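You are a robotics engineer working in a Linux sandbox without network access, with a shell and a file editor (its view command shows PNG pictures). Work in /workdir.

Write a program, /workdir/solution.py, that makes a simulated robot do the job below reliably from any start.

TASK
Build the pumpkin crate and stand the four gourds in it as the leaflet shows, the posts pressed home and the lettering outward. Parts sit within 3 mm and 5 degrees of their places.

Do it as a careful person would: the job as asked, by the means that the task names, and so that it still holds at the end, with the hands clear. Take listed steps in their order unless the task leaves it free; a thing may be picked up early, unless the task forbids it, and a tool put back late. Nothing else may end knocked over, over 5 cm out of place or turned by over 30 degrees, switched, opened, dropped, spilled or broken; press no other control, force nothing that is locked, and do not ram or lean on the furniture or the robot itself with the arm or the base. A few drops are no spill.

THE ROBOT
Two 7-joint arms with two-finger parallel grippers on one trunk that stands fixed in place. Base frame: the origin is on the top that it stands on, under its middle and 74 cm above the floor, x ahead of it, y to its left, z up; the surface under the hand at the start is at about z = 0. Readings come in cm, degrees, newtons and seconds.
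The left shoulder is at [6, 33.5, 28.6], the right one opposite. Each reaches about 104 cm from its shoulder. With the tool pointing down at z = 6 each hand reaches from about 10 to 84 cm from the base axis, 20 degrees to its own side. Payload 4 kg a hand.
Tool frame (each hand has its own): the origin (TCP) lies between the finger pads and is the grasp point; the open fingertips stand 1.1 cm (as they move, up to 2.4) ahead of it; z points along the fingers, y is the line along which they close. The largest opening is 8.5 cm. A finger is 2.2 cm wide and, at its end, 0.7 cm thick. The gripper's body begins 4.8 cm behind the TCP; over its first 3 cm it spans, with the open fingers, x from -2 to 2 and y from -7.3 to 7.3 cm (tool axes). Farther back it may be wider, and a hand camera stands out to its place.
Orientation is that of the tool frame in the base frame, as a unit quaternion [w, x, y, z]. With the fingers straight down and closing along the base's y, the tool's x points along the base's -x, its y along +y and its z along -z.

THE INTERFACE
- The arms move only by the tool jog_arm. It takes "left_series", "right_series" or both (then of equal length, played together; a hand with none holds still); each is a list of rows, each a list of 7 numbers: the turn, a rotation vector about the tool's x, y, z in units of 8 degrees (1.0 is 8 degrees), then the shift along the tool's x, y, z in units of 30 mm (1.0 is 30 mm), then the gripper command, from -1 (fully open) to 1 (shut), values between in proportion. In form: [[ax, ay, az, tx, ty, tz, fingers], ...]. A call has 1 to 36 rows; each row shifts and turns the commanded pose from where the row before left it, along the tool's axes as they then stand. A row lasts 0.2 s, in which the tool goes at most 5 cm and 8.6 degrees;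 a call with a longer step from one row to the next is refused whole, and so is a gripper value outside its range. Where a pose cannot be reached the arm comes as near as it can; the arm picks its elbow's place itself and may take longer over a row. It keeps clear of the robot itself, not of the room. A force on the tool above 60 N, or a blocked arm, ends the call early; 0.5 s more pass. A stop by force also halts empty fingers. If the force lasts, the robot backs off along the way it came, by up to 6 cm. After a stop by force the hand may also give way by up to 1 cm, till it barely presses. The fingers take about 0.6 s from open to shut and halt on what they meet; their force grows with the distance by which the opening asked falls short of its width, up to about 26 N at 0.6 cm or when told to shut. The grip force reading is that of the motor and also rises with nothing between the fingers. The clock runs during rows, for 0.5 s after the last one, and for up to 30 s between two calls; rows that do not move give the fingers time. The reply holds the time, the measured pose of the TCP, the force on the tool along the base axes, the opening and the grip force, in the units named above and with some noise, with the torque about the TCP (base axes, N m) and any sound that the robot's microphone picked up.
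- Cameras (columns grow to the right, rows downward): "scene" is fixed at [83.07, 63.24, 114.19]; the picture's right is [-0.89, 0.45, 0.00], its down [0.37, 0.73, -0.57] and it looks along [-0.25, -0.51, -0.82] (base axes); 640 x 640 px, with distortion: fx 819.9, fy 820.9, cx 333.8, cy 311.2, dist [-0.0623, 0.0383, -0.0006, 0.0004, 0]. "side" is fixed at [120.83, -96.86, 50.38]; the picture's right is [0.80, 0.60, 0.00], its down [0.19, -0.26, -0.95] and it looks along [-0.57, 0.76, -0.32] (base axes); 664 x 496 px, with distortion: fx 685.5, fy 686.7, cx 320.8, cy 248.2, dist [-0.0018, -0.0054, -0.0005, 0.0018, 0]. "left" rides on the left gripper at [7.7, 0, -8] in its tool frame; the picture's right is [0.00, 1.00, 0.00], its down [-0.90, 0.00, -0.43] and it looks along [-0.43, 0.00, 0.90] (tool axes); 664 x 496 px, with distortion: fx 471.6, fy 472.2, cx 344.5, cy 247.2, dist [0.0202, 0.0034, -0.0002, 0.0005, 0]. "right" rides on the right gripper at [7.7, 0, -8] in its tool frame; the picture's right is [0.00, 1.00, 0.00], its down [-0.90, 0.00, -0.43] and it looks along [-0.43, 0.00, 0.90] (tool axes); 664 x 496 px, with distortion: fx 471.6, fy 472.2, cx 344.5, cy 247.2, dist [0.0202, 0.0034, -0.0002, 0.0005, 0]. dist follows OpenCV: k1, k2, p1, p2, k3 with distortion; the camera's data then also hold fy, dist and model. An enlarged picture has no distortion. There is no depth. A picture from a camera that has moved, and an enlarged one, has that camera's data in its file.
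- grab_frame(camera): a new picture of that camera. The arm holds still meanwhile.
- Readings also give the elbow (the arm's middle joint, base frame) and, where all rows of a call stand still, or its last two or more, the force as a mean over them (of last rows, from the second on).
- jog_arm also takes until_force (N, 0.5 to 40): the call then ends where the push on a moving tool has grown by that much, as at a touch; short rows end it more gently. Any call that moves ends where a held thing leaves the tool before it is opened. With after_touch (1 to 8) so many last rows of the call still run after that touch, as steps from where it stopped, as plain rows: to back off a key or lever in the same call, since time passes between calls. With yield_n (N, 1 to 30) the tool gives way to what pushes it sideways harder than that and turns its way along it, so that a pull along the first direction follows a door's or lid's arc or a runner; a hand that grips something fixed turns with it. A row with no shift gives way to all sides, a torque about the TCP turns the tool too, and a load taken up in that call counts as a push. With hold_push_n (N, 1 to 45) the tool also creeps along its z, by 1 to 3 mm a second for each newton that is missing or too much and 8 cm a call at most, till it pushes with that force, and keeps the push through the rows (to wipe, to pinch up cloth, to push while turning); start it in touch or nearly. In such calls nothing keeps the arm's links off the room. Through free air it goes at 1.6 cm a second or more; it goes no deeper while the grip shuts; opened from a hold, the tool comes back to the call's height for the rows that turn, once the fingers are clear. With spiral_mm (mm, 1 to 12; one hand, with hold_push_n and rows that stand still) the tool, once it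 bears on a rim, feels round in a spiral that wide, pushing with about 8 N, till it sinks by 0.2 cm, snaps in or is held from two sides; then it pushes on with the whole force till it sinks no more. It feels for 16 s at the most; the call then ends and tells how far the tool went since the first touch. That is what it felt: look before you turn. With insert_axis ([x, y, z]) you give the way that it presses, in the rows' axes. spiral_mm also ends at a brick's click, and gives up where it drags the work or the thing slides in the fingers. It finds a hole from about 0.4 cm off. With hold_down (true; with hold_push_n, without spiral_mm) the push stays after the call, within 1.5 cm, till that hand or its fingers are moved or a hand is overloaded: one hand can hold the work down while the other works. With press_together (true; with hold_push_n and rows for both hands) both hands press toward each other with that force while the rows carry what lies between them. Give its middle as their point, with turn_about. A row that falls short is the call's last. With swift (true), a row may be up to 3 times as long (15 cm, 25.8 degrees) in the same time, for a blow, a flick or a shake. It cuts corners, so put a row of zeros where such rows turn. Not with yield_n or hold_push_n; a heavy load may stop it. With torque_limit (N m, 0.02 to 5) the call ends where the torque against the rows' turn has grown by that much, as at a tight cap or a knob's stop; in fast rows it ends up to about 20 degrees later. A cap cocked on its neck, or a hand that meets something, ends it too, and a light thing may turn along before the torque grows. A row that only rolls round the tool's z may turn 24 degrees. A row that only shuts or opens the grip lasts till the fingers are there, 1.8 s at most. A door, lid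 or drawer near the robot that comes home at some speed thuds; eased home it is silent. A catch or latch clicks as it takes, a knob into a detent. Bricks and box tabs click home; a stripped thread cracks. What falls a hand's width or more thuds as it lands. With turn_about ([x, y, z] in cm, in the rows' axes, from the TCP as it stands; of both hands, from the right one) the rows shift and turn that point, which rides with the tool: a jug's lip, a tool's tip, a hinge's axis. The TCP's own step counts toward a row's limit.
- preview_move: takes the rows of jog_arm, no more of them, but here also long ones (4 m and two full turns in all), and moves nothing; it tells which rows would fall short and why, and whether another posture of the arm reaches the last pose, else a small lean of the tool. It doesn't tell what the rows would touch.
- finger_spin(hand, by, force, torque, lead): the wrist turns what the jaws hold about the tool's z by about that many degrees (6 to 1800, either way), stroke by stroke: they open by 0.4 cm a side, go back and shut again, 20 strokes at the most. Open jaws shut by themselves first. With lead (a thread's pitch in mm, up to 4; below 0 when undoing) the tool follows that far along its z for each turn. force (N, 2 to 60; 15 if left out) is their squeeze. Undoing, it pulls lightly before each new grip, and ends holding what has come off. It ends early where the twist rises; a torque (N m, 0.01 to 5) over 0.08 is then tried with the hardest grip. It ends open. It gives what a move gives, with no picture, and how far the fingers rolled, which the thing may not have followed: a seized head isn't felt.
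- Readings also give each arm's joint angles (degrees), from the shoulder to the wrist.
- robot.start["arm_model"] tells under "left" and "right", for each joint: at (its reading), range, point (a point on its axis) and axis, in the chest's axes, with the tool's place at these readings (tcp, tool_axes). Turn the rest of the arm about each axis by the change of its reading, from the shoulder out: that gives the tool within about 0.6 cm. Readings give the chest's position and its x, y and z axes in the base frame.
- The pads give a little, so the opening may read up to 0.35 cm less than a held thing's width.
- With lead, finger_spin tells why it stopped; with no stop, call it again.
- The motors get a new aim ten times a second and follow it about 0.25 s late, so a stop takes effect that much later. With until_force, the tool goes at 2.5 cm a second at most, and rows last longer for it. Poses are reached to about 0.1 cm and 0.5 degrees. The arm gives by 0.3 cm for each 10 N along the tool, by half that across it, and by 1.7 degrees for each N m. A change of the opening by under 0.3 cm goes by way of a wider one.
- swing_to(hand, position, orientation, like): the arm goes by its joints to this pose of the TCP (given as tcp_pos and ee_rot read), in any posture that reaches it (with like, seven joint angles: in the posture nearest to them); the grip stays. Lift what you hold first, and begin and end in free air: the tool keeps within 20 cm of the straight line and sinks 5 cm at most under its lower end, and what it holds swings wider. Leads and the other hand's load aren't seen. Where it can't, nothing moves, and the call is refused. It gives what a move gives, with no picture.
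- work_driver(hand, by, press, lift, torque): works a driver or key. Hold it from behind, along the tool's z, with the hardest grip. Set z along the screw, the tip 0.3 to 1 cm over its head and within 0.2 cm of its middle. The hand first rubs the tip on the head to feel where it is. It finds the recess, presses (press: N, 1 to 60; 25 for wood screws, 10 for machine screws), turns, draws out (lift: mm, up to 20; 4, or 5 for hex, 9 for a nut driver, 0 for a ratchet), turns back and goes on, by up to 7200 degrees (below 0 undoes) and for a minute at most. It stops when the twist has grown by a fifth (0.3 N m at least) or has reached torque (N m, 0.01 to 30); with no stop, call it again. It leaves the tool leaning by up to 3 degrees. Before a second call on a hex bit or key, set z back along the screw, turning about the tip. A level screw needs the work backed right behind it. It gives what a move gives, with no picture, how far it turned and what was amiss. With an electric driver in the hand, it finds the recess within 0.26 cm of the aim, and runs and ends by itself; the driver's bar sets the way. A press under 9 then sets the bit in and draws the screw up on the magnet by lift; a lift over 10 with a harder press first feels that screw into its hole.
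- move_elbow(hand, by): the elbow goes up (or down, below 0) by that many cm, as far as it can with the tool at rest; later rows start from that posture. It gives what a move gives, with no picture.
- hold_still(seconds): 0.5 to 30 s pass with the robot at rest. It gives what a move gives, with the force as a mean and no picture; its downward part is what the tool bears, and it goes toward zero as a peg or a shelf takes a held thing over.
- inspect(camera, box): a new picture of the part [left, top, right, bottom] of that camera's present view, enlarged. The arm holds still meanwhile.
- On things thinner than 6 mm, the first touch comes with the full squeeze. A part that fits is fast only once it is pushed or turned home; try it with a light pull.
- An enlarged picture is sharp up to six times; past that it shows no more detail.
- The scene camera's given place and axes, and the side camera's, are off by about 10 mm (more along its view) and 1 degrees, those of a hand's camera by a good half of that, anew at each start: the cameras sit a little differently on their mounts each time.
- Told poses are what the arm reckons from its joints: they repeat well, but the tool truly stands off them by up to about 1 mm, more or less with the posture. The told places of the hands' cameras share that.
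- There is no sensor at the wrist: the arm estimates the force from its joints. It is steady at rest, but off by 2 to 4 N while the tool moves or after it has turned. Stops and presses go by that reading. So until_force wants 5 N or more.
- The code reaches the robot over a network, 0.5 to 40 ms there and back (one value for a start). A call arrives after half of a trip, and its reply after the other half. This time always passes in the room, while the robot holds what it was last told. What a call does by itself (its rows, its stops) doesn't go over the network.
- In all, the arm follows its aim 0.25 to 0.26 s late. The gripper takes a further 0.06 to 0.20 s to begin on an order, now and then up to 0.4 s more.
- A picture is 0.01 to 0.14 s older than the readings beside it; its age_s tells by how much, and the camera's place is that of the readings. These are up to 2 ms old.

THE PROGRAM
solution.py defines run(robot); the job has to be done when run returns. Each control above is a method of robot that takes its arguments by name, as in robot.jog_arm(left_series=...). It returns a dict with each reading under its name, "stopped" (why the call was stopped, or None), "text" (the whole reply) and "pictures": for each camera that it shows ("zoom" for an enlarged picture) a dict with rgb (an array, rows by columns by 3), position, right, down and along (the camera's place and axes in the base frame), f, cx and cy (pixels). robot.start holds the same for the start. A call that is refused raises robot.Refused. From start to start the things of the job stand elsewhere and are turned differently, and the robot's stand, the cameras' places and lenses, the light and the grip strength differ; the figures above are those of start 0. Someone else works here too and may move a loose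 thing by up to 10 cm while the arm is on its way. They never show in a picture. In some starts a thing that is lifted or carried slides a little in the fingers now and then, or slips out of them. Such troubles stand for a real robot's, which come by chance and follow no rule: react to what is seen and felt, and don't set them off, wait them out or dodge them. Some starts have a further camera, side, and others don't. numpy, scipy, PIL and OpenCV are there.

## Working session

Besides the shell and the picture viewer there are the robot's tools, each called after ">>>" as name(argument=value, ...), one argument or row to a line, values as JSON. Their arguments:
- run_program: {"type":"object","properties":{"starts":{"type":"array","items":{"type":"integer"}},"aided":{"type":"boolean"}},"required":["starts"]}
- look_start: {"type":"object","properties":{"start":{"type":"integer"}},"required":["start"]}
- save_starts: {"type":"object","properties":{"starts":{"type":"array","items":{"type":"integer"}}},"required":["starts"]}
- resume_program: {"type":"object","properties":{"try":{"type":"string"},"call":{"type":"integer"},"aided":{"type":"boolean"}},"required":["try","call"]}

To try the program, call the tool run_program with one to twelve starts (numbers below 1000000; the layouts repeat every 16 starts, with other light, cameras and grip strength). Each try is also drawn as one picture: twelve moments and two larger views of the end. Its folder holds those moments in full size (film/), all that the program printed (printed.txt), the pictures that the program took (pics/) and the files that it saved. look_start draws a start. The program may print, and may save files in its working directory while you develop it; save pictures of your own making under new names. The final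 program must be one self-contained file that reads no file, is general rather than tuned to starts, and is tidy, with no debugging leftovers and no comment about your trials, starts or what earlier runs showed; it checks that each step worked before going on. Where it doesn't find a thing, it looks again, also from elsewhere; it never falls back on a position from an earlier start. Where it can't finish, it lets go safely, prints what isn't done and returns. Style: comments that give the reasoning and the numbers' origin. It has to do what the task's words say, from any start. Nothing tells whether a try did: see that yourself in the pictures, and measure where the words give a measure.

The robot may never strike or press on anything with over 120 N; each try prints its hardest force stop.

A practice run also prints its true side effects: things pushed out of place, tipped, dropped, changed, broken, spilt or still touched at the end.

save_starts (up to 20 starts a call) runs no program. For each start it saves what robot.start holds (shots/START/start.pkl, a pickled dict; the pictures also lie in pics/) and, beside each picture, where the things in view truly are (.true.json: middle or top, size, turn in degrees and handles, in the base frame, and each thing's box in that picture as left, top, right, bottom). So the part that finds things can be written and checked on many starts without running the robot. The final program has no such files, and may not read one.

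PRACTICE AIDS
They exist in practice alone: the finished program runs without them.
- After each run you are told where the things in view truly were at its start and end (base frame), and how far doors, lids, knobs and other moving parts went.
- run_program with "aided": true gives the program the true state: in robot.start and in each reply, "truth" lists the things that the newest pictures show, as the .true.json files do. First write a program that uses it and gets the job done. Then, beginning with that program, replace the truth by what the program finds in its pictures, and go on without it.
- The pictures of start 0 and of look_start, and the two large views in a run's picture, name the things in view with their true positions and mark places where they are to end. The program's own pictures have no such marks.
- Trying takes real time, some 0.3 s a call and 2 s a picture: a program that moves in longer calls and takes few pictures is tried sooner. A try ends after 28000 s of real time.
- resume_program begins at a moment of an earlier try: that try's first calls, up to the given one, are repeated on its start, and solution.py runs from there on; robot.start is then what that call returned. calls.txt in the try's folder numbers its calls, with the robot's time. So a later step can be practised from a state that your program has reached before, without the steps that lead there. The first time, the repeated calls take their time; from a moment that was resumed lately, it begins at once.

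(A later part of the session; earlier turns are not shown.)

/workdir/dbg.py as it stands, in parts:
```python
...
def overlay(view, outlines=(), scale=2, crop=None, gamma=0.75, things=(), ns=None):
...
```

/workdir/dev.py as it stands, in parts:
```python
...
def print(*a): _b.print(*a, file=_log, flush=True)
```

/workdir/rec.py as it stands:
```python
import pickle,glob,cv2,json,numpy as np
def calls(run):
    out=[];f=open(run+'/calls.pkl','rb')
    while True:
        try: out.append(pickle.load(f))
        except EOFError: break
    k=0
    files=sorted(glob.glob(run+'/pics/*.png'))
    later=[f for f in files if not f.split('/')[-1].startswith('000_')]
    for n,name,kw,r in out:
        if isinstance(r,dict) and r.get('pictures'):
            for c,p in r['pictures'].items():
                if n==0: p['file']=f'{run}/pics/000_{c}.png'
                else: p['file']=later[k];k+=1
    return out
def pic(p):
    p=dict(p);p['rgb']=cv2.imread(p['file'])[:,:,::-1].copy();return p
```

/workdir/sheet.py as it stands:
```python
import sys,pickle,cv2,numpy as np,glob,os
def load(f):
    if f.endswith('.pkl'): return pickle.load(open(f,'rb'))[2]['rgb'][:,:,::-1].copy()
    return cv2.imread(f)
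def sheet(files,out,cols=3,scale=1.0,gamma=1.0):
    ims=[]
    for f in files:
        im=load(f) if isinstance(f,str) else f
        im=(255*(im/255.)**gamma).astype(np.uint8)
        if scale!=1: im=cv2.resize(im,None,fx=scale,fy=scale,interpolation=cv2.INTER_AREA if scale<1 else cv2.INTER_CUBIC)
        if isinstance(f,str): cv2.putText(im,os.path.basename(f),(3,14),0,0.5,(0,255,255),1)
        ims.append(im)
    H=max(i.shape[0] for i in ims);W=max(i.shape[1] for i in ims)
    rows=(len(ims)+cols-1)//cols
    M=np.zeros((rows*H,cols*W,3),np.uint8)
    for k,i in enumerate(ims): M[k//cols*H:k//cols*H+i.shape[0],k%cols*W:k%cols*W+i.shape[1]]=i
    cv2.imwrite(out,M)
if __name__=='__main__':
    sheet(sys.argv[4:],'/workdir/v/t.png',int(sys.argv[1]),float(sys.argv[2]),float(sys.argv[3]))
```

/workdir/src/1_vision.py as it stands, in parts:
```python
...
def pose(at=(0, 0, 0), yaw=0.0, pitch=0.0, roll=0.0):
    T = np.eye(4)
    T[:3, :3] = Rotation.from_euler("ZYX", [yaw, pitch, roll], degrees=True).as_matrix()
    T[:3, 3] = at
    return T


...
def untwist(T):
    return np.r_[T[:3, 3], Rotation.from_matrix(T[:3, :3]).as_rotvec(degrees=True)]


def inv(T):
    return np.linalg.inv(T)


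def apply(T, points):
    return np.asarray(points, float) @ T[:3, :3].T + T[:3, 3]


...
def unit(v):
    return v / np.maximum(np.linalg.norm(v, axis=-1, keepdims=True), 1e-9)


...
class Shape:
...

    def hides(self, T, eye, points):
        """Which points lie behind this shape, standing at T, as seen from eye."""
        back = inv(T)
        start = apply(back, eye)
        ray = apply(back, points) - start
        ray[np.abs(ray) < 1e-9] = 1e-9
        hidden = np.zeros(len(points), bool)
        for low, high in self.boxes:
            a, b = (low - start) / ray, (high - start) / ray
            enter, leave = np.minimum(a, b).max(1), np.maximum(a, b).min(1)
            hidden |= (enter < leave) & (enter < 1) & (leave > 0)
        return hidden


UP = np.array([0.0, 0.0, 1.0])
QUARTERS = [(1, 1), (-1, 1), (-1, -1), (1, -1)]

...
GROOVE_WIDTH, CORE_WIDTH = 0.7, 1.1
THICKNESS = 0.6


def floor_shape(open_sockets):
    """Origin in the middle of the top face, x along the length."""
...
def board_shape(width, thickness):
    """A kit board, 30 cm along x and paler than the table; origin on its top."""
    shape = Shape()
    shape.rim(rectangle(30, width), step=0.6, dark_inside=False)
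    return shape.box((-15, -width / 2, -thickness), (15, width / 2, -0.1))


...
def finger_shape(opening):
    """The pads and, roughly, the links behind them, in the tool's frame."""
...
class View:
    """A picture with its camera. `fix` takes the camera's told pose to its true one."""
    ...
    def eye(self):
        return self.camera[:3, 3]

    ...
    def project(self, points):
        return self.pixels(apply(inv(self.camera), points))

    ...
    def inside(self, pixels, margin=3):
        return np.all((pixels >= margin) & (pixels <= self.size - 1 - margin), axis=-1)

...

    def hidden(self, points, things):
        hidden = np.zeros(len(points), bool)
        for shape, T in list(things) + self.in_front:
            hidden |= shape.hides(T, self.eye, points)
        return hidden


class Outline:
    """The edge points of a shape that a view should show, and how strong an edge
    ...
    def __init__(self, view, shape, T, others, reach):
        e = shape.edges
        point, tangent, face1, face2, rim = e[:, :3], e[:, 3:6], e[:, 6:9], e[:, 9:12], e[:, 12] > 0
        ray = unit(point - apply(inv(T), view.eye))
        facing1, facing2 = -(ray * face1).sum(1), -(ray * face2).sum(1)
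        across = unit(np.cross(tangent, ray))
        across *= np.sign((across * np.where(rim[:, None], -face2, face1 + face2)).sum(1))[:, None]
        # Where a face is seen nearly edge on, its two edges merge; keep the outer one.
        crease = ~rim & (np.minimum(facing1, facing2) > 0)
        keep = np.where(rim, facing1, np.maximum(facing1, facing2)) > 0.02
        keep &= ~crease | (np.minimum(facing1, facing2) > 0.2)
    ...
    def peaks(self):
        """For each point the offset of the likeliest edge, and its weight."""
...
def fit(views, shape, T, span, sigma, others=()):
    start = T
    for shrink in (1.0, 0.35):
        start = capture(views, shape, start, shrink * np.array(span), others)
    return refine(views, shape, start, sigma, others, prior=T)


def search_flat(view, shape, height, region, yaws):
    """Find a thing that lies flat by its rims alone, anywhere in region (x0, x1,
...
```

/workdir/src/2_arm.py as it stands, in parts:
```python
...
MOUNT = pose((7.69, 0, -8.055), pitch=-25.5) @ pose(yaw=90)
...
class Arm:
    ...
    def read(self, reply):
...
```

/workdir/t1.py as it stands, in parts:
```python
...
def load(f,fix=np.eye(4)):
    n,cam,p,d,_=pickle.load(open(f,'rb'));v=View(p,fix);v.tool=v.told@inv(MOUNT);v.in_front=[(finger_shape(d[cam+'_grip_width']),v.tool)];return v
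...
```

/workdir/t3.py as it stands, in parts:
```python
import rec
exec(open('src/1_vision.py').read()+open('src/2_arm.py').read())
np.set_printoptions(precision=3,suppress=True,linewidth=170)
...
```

View /workdir/v/t2.png

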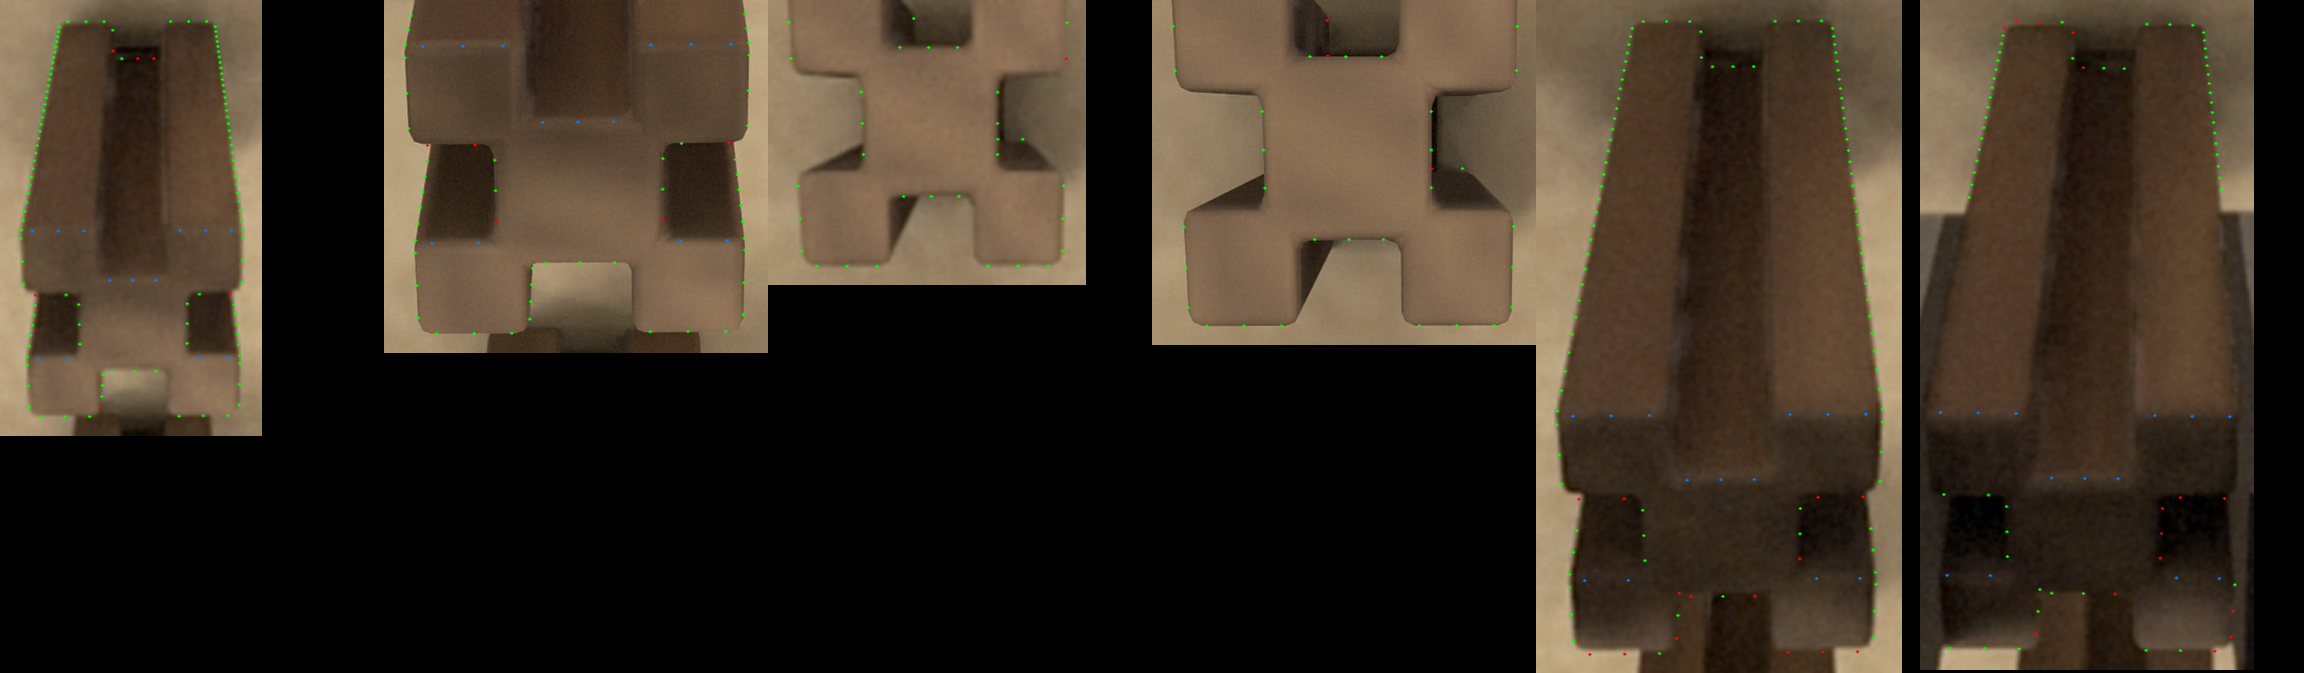

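>>> run_program(
  starts=[0],
)

```text
start 0: the program ran to its end; ended at 138 s after 106 calls; force stops 0; side effects: none; picture: runs/006_start0/film.png
truly, at the start (base frame, cm): crate floor middle [47.4, -0.5, 0.9], turned 83.0 degrees; plain slat middle [64.3, -31.2, 2.0], turned 80.0 degrees; lettered slat middle [54.5, -29.5, 2.0], turned 80.0 degrees; crate end panel middle [44.6, -27.8, 3.5], turned 80.0 degrees; plain slat middle [59.4, -30.4, 2.0], turned 80.0 degrees; lettered slat middle [49.6, -28.7, 2.0], turned 80.0 degrees; crate end panel middle [39.7, -27.0, 3.5], turned 80.0 degrees; resin gourd middle [50.7, 20.4, 6.0], turned 87.0 degrees; resin gourd middle [51.2, 29.4, 6.0], turned 157.0 degrees; resin gourd middle [42.2, 20.9, 6.0], turned -133.0 degrees; resin gourd middle [42.7, 29.9, 6.0], turned -63.0 degrees; grooved corner post middle [65.2, 19.6, 4.6], turned 87.0 degrees; grooved corner post middle [65.7, 28.6, 4.6], turned 87.0 degrees; grooved corner post middle [58.7, 19.9, 4.6], turned 87.0 degrees; grooved corner post middle [59.2, 28.9, 4.6], turned 87.0 degrees; slotted slat board middle [52.0, -29.1, 0.8], turned 80.0 degrees
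truly, at the end (base frame, cm): crate floor middle [47.4, -0.5, 0.9], turned 83.0 degrees; plain slat middle [64.3, -31.2, 2.0], turned 80.0 degrees; lettered slat middle [54.4, -29.5, 2.0], turned 80.0 degrees; crate end panel middle [44.5, -27.8, 3.5], turned 80.0 degrees; plain slat middle [59.4, -30.4, 2.0], turned 80.0 degrees; lettered slat middle [49.5, -28.7, 2.0], turned 80.0 degrees; crate end panel middle [39.7, -26.9, 3.5], turned 80.0 degrees; resin gourd middle [50.7, 20.4, 6.0], turned 87.0 degrees; resin gourd middle [51.2, 29.4, 6.0], turned 157.0 degrees; resin gourd middle [42.2, 20.9, 6.0], turned -133.0 degrees; resin gourd middle [42.7, 29.9, 6.0], turned -63.0 degrees; grooved corner post middle [65.2, 19.6, 4.6], turned 87.0 degrees; grooved corner post middle [65.7, 28.6, 4.6], turned 87.0 degrees; grooved corner post middle [58.7, 19.9, 4.6], turned 87.0 degrees; grooved corner post middle [59.2, 28.9, 4.6], turned 87.0 degrees; slotted slat board middle [52.0, -29.1, 0.8], turned 80.0 degrees
```

```bash
cd /workdir; d=$(ls -d runs/* | tail -1); grep -v -E '^(left_|chest)' $d/log.txt; python3 sheet.py 4 0.75 0.7 $(ls $d/pics/*.png | grep -v 000_)
```

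```text
from below [np.float64(79.86), np.float64(79.86), np.float64(79.77), np.float64(79.86), np.float64(80.02), np.float64(80.02), np.float64(80.34), np.float64(80.51), np.float64(80.67), np.float64(80.67), np.float64(80.92), np.float64(80.83)]
from above [np.float64(79.77), np.float64(80.18), np.float64(80.18), np.float64(80.02), np.float64(80.34), np.float64(80.34), np.float64(80.67), np.float64(80.67), np.float64(80.75), np.float64(80.59), np.float64(80.99), np.float64(80.99)]
x [49.93 49.97 50.05 50.02 50.01 50.13 50.02 50.09 50.15 50.12 50.16 50.18 50.22 50.23]
plain 0.59
time_s: 114.4
right_tcp_pos: [64.6, -29.28, 4.04]
right_ee_rot: [0.0, 0.768, 0.64, 0.0]
right_contact_force: [-0.2, -0.3, 1.8]
right_moment: [0.08, -0.05, 0.13]
right_grip_width: 0.59
right_gripper_force: 25.0
right_joint angles: [-5.7, 54.7, -18.3, 73.5, 18.3, 54.6, 63.7]
right_elbow: [40.01, -37.0, 53.0]
right joints allow a turn about the tool's z of: [290.0, -130.0]
panel 0.59
time_s: 135.7
right_tcp_pos: [44.91, -25.83, 7.09]
right_ee_rot: [-0.002, 0.767, 0.642, -0.002]
right_contact_force: [0.2, -0.2, 3.4]
right_moment: [0.09, -0.01, 0.13]
right_grip_width: 0.59
right_gripper_force: 24.2
right_joint angles: [-3.6, 34.0, -19.4, 113.8, 18.4, 35.4, 51.9]
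right_elbow: [29.19, -35.1, 63.59]
right joints allow a turn about the tool's z of: [310.0, -170.0]
real time 222
```

View /workdir/v/t.png

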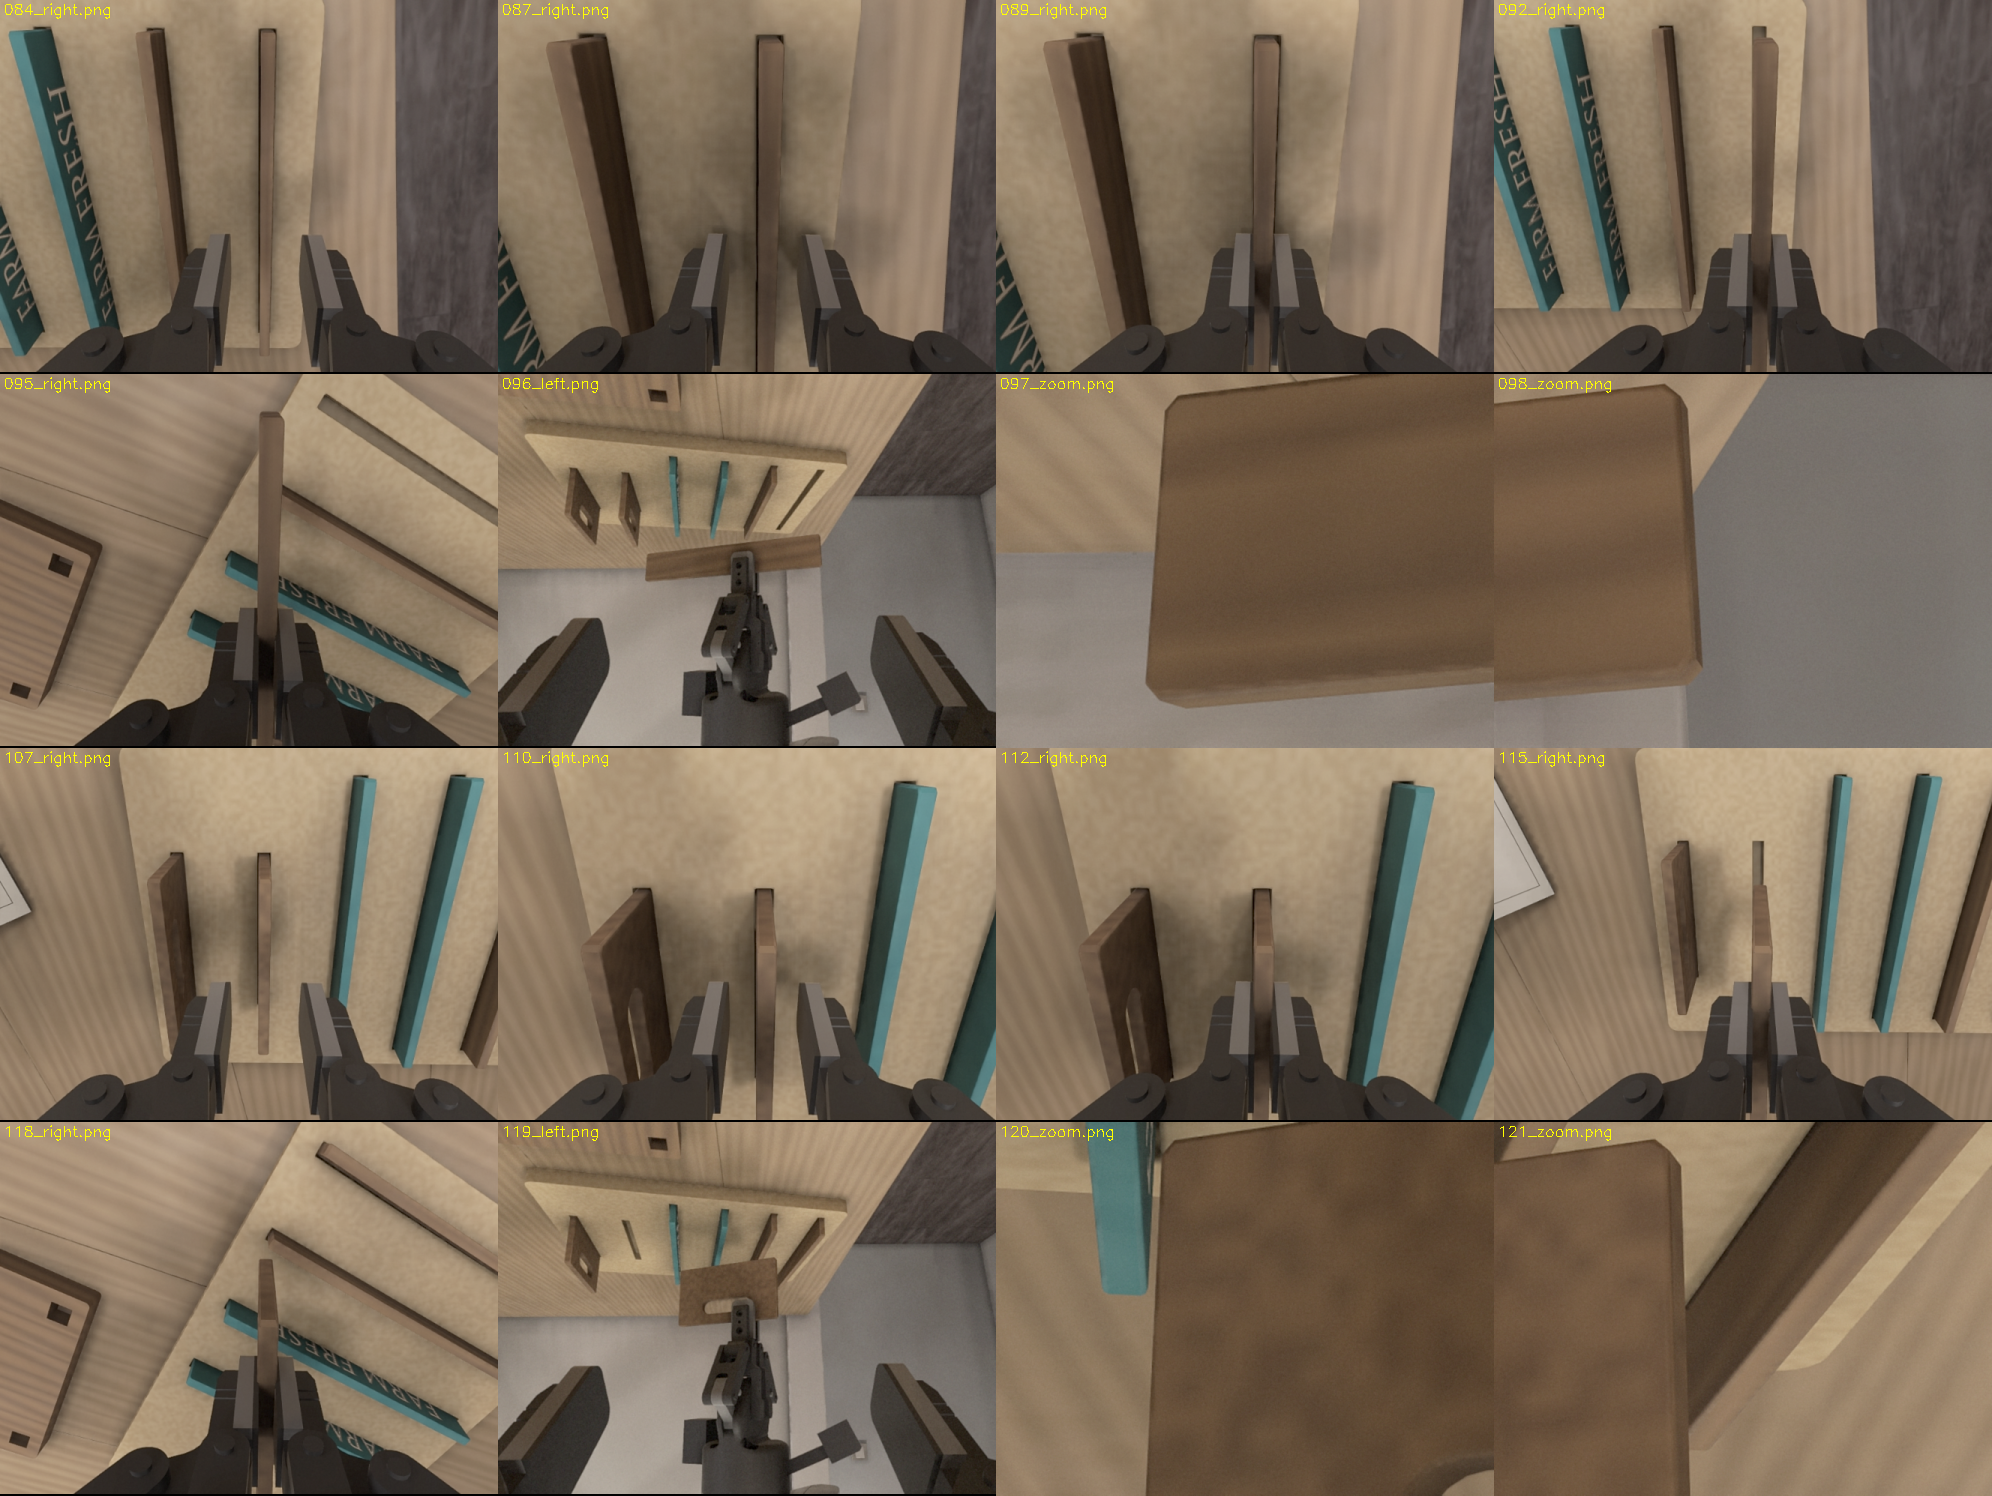

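```bash
cd /workdir
cat > t4.py <<'EOF'
from t3 import *
import pickle,sheet,dbg,json
ims=[]
PB=board_shape(19,1.8);SB=board_shape(21.5,1.5)
for run in ['005_start0','005_start7','005_start11']:
    C=rec.calls('runs/'+run)
    for side,B,h in(('left',PB,1.8),('right',SB,1.5)):
        fix=pickle.load(open(f'v/fix_{run}_{side}.pkl','rb'))
        vs=[View(rec.pic(r['pictures'][side]),fix) for n,name,kw,r in C if name=='grab_frame' and kw['camera']==side]
        v=vs[6];v.in_front=[(finger_shape(8.5),v.told@inv(MOUNT))]
        T=search_flat(v,B,h,(35,65,12,50) if side=='left' else (35,65,-50,-12),np.arange(-60,60,2))
        f=fit([v],B,T,[.4,.4,0,0,0,2],[1,1,0,0,0,3]);print(run,side,untwist(f.T)[[0,1,5]],f.share,f.count)
        if side=='left' or run=='005_start7': ims.append(dbg.overlay(v,f.outlines,1))
        if side=='left' and run=='005_start0': ims.append(dbg.overlay(vs[7],[],1))
# colours in the start pictures
for s in range(16):
    d=pickle.load(open(f'shots/{s}/start.pkl','rb'));out=[]
    for cam,name,dz in(('left','resin gourd',0),('right','lettered slat',1.5),('left','grooved corner post',2),('right','plain slat',1.5)):
        v=View(d['pictures'][cam])
        for t in json.load(open(f'shots/{s}/pics/000_{cam}.true.json'))['things']:
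            if t['name']==name and name=='resin gourd':
                q=v.project(np.array([t['centre']])+[-1,1,0])
                if v.inside(q,8)[0]:
                    x,y=q[0].astype(int);c=np.median(v.rgb[y-6:y+6,x-6:x+6].reshape(-1,3),0);out.append(np.round(np.log(c[[0,2]]/c[1]),2))
    v=View(d['pictures']['left']);c=np.median(v.rgb[:300].reshape(-1,3),0)
    v=View(d['pictures']['right']);L=np.log(v.rgb[:,:,[0,2]]+1)-np.log(v.rgb[:,:,[1]]+1);m=L[...,0]<-.15;c2=np.median(v.rgb[:300].reshape(-1,3),0)
    print(s,'med',c,np.round(np.log(c[[0,2]]/c[1]),2),'gourds',*out,'teal',np.round(np.median(L[m],0),2) if m.any() else '',np.round(np.log(c2[[0,2]]/c2[1]),2))
im=cv2.imread('runs/004_start0/pics/'+[f for f in sorted(__import__('os').listdir('runs/004_start0/pics')) if 'zoom.png' in f][2])
p=pickle.load(open('shots/12/start.pkl','rb'))['pictures']['scene']['rgb'][350:530,370:570,::-1]
ims.append(cv2.resize(p,None,fx=2.7,fy=2.7,interpolation=cv2.INTER_CUBIC))
sheet.sheet(ims,'v/t.png',3)
EOF
python3 t4.py
```

```text
005_start0 left [53.6   24.779 -3.315] 0.9085365853658537 149
005_start0 right [ 52.066 -29.067  -9.865] 0.9534883720930233 164
005_start7 left [51.681 24.441 -5.972] 0.8719512195121951 143
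005_start7 right [ 51.551 -31.31    1.982] 0.9534883720930233 164
005_start11 left [52.039 35.016  2.599] 0.8780487804878049 144
005_start11 right [ 51.828 -19.329  -1.342] 0.9607843137254902 147
0 med [123.  99.  73.] [ 0.22 -0.3 ] gourds [ 0.6  -0.88] [-0.11 -0.21] [-0.03 -0.24] [ 0.67 -0.88] teal [-0.43 -0.05] [ 0.24 -0.26]
1 med [113.  93.  75.] [ 0.19 -0.22] gourds [ 0.67 -0.93] [-0.08 -0.15] [-0.15 -0.13] [ 0.68 -0.88] teal [-0.46  0.01] [ 0.21 -0.22]
2 med [107.  89.  69.] [ 0.18 -0.25] gourds [ 0.63 -0.81] teal [-0.46  0.  ] [ 0.21 -0.27]
3 med [111.  92.  75.] [ 0.19 -0.2 ] gourds [ 0.68 -0.93] [-0.08 -0.14] [-0.16 -0.14] [ 0.7  -0.92] teal [-0.45 -0.02] [ 0.21 -0.22]
4 med [127. 101.  76.] [ 0.23 -0.28] gourds [ 0.75 -1.01] [-0.09 -0.18] teal [-0.46 -0.07] [ 0.24 -0.3 ]
5 med [123.  97.  73.] [ 0.24 -0.28] gourds [ 0.73 -0.94] [-0.09 -0.18] [-0.12 -0.15] [ 0.7  -0.86] teal [-0.47 -0.11] [ 0.2  -0.32]
6 med [153. 127.  99.] [ 0.19 -0.25] gourds [ 0.61 -0.74] [ 0.06 -0.18] teal [-0.51 -0.01] [ 0.19 -0.28]
7 med [114.  91.  71.] [ 0.23 -0.25] gourds [ 0.71 -1.02] [-0.06 -0.21] [-0.12 -0.17] [ 0.71 -0.98] teal [-0.44 -0.07] [ 0.23 -0.27]
8 med [156. 128. 100.] [ 0.2  -0.25] gourds [ 0.67 -0.95] [-0.14 -0.17] [-0.17 -0.14] [ 0.64 -0.92] teal [-0.48 -0.02] [ 0.18 -0.22]
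9 med [75. 73. 74.] [0.03 0.01] gourds teal [-0.54  0.07] [ 0.13 -0.17]
10 med [135. 117.  99.] [ 0.14 -0.17] gourds [ 0.52 -0.72] [-0.25 -0.06] teal [-0.53  0.05] [ 0.14 -0.2 ]
11 med [141. 146. 137.] [-0.03 -0.06] gourds [ 0.45 -0.7 ] [-0.32  0.  ] [-0.38  0.  ] [ 0.4  -0.57] teal [-0.47  0.  ] [ 0.17 -0.2 ]
12 med [142. 116.  92.] [ 0.2  -0.23] gourds [ 0.66 -0.91] [-0.13 -0.15] [-0.18 -0.12] [ 0.6  -0.71] teal [-0.52  0.03] [ 0.17 -0.2 ]
13 med [132. 114.  95.] [ 0.15 -0.18] gourds [ 0.59 -0.73] [-0.09 -0.13] [-0.15 -0.1 ] [ 0.58 -0.73] teal [-0.52  0.04] [ 0.17 -0.21]
14 med [161. 142. 118.] [ 0.13 -0.19] gourds [ 0.6  -0.83] [-0.16 -0.11] [-0.21 -0.09] [ 0.57 -0.73] teal [-0.45 -0.04] [ 0.2  -0.23]
15 med [102.  85.  64.] [ 0.18 -0.28] gourds [ 0.68 -0.99] [-0.17 -0.18] [-0.2  -0.16] [ 0.61 -0.78] teal [-0.46 -0.1 ] [ 0.23 -0.29]
```

View /workdir/v/t.png

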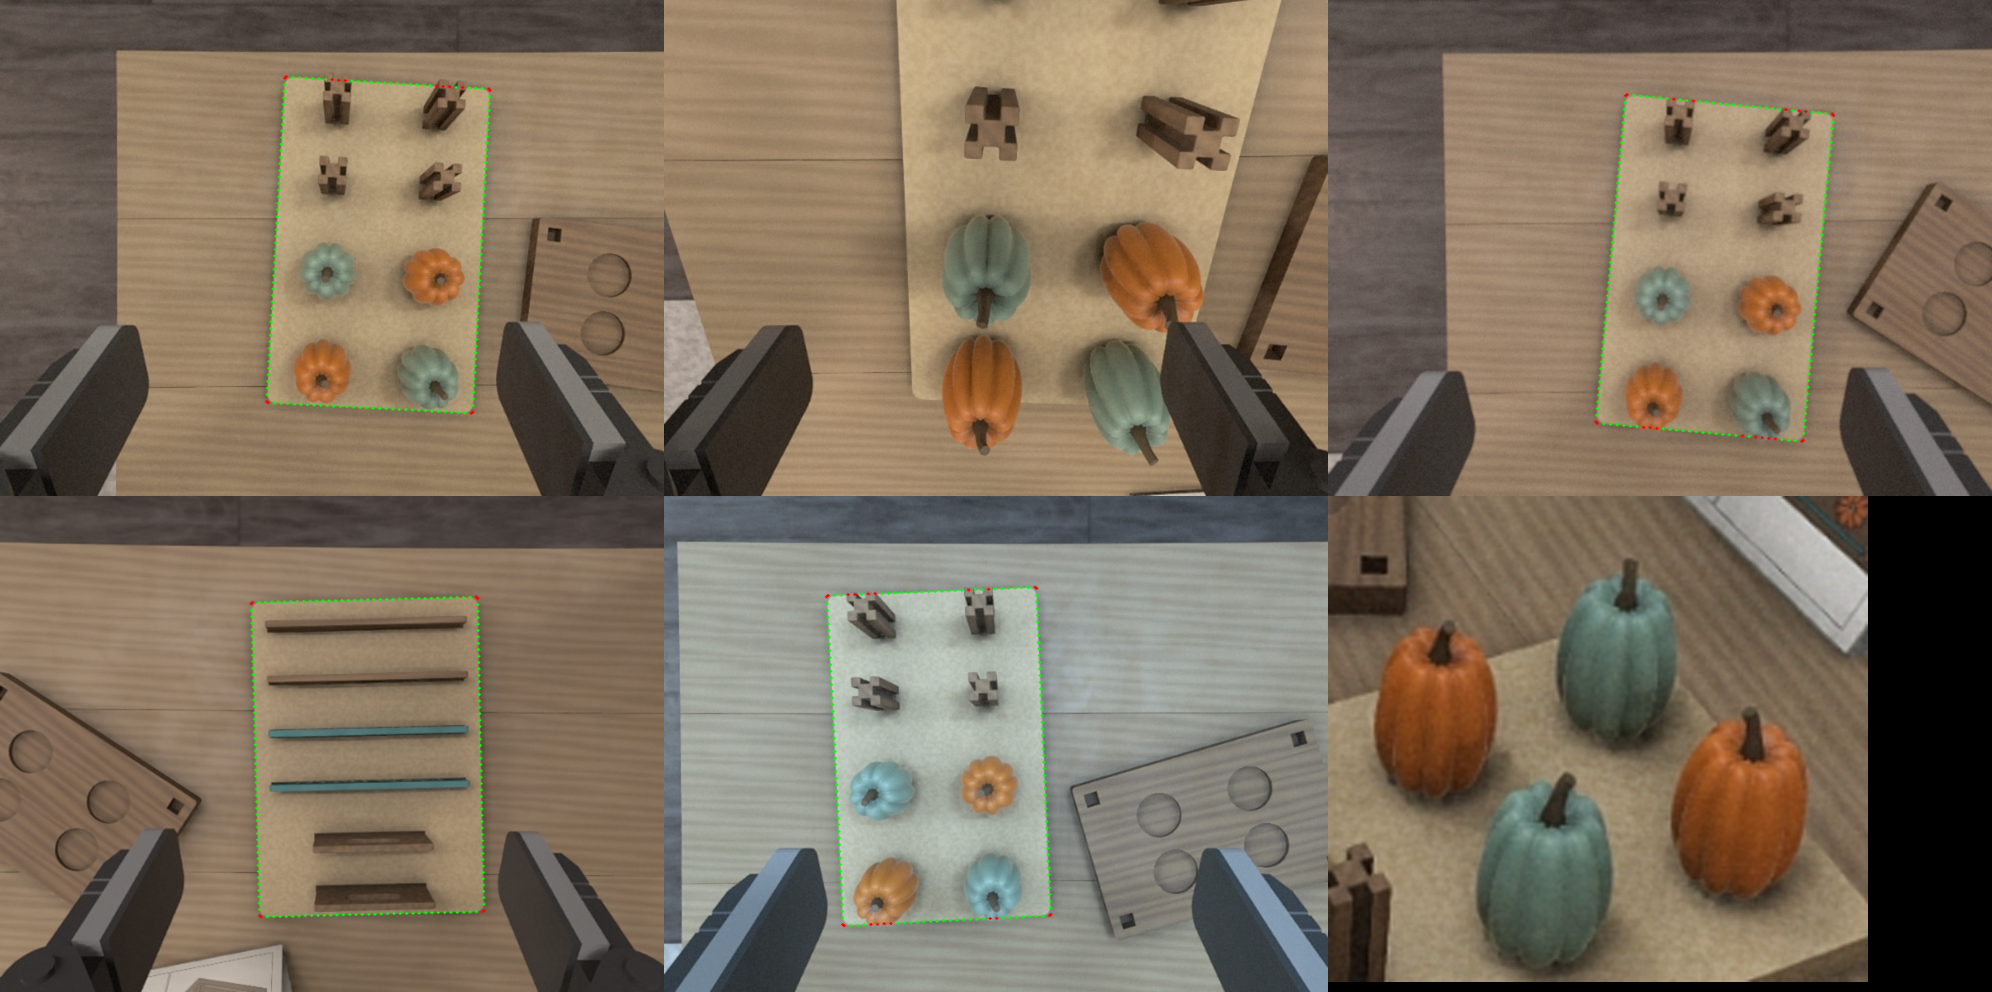

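```bash
cd /workdir; python3 - <<'EOF'
s=open('src/1_vision.py').read()
s=s.replace('''    def hides(self, T, eye, points):
        """Which points lie behind this shape''','''    def edges_from(self, eye):
        return self.edges

    def hides(self, T, eye, points):
        """Which points lie behind this shape''')
s=s.replace('''UP = np.array([0.0, 0.0, 1.0])
''','''class GourdShape(Shape):
    """A gourd's body as a smooth barrel, origin in the middle of its foot. Its
    outline slides over the surface, so it is worked out for each viewpoint."""

    RADIUS, WAIST, HALF, POWER = 2.38, 3.2, 3.35, 2.4

    def edges_from(self, eye):
        t = np.linspace(-1, 1, 81)
        radius = self.RADIUS * (1 - np.abs(t) ** self.POWER) ** (1 / self.POWER)
        height = np.maximum(self.WAIST + self.HALF * t, 0)
        sight = self.WAIST * UP - eye
        ray = unit(sight)
        first = unit(np.cross(ray, np.eye(3)[np.abs(ray).argmin()]))
        angles = np.linspace(0, 2 * np.pi, 60, endpoint=False)[:, None]
        around = np.cos(angles) * first + np.sin(angles) * np.cross(ray, first)
        out = unit(around - ray * self.RADIUS / np.linalg.norm(sight))
        k = (np.linalg.norm(out[:, :2], axis=1)[:, None] * radius + out[:, 2:] * height).argmax(1)
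        point = np.c_[unit(out[:, :2]) * radius[k, None], height[k]]
        return np.c_[point, np.cross(ray, around), unit(eye - point), -out, np.ones(len(point))]

    def hides(self, T, eye, points):
        scale = 0.96 * np.array([self.RADIUS, self.RADIUS, self.WAIST])
        start = (apply(inv(T), eye) - self.WAIST * UP) / scale
        ray = (apply(inv(T), points) - self.WAIST * UP) / scale - start
        t = np.clip(-(ray @ start) / (ray ** 2).sum(1), 0, 1)
        return np.linalg.norm(start + t[:, None] * ray, axis=1) < 1


UP = np.array([0.0, 0.0, 1.0])
''')
s=s.replace("        e = shape.edges\n        point,","        e = shape.edges_from(apply(inv(T), view.eye))\n        point,")
s=s.replace('''    def hidden(self, points, things):''','''    def tint(self, colour):
        """For each pixel how far it has this colour: 0 for wood, 1 for the paint."""
        light = np.log(cv2.GaussianBlur(self.rgb, (0, 0), 1.0) + 6)
        chroma = light[..., [0, 2]] - light[..., [1]]
        # Wood fills most of every picture, so it is the reference against colour casts.
        bright = light.mean(2) > np.percentile(light.mean(2), 40)
        chroma -= np.median(chroma[bright], axis=0)
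        paint = np.array(PAINTS[colour])
        along = chroma @ paint / (paint @ paint)
        aside = np.abs(chroma @ (paint[::-1] * [1, -1])) / (paint @ paint)
        return (along - np.maximum(aside - 0.3, 0)).astype(np.float32)

    def silhouette(self, colour, shrink):
        """A smaller view that shows this colour dark and all else light."""
        small = copy.copy(self)
        light = 220 - 170 * np.clip((self.tint(colour) - 0.25) / 0.5, 0, 1)
        light = cv2.resize(light, None, fx=1 / shrink, fy=1 / shrink, interpolation=cv2.INTER_AREA)
        small.rgb = np.dstack([cv2.GaussianBlur(light, (0, 0), 0.7)] * 3)
        small.size = np.array(light.shape[::-1])
        small.focal, small.centre = self.focal / shrink, (self.centre + 0.5) / shrink - 0.5
        return small

    def hidden(self, points, things):''')
s=s.replace('''THICKNESS = 0.6
''','''THICKNESS = 0.6
# The paints against the wood around them: log(red / green), log(blue / green).
PAINTS = {"orange": (0.42, -0.52), "green": (-0.31, 0.08), "teal": (-0.6, 0.2)}
''')
s="import copy\n\n"+s
open('src/1_vision.py','w').write(s)
EOF
cat > t5.py <<'EOF'
from t3 import *
import pickle,sheet,dbg,json
from scipy.optimize import minimize
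PB=board_shape(19,1.8);G=GourdShape();data=[]
for run in ['005_start0','005_start7','005_start11']:
    C=rec.calls('runs/'+run);side='left'
    fix=pickle.load(open(f'v/fix_{run}_{side}.pkl','rb'))
    vs=[View(rec.pic(r['pictures'][side]),fix) for n,name,kw,r in C if name=='grab_frame' and kw['camera']==side]
    for v in vs: v.in_front=[(finger_shape(8.5),v.told@inv(MOUNT))]
    v=vs[6]
    T=search_flat(v,PB,1.8,(35,65,12,50),np.arange(-60,60,2));B=fit([v],PB,T,[.4,.4,0,0,0,2],[1,1,0,0,0,3]).T
    gs=[(B@pose((a,b,0)),c) for a,b,c in[(-2.5,-4.5,'orange'),(-2.5,4.5,'green'),(-11,-4.5,'green'),(-11,4.5,'orange')]]
    for v in (vs[6],vs[7],vs[0]):
        for T,c in gs: data.append((v,v.silhouette(c,2),T,c,[(G,t) for t,_ in gs if t is not T]))
def cost(x):
    G.RADIUS,G.WAIST,G.HALF,G.POWER=x;tot=[]
    for v,s,T,c,oth in data:
        o=Outline(s,G,T,oth,4)
        if o.count: off,w=o.peaks();tot.append((w*np.log1p(off**2))[w>.5])
    return np.concatenate(tot).mean()
r=minimize(cost,[2.38,3.2,3.35,2.4],method='Nelder-Mead',options=dict(xatol=.01,fatol=.001,maxfev=200));print(r.x,r.fun);cost(r.x)
ims=[];E=[]
for v,s,T,c,oth in data:
    f=fit([s],G,T@pose((.5,-.4,0)),[1,1,0,0,0,0],[1,1,0,0,0,0],oth);E.append([*untwist(inv(T)@f.T)[:2],f.share,f.count])
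print(np.array(E).round(2).T)
for k in (4,5,28,29):
    v,s,T,c,oth=data[k];ims.append(dbg.overlay(s,[Outline(s,G,T,oth,3)],2,gamma=1))
sheet.sheet(ims,'v/t.png',4,.7)
EOF
python3 t5.py
```

```text
[2.31  3.296 3.716 2.439] 0.23467975567827973
[[ 0.02  0.03 -0.03  0.03  0.05 -0.02 -0.15  0.05  0.   -0.   -0.05 -0.02  0.02  0.04 -0.04  0.02  0.04 -0.03 -0.22  0.08  0.08  0.08  0.03  0.06  0.03  0.04 -0.02
   0.03  0.07 -0.02 -0.09  0.07 -0.01  0.03 -0.08  0.01]
 [ 0.03 -0.02 -0.06 -0.    0.   -0.02 -0.08 -0.02 -0.08 -0.03 -0.04 -0.04  0.02 -0.04 -0.07 -0.01 -0.02 -0.03 -0.11 -0.03 -0.03  0.   -0.    0.01 -0.01  0.   -0.02
  -0.02 -0.01  0.01 -0.02 -0.1  -0.04  0.02 -0.02  0.01]
 [ 0.97  1.    1.    0.92  0.88  0.87  0.75  0.93  1.    1.    1.    1.    0.98  1.    1.    0.97  0.88  0.82  0.72  0.82  0.95  1.    1.    1.    0.88  1.    1.
   0.97  0.87  0.89  0.77  0.89  1.    1.    1.    1.  ]
 [58.   60.   60.   55.   45.   52.   40.   56.   60.   60.   60.   30.   59.   60.   60.   58.   45.   49.   36.   49.   57.   60.   60.   35.   53.   60.   60.
  58.   52.   42.   46.   41.   60.   42.   27.   25.  ]]
```

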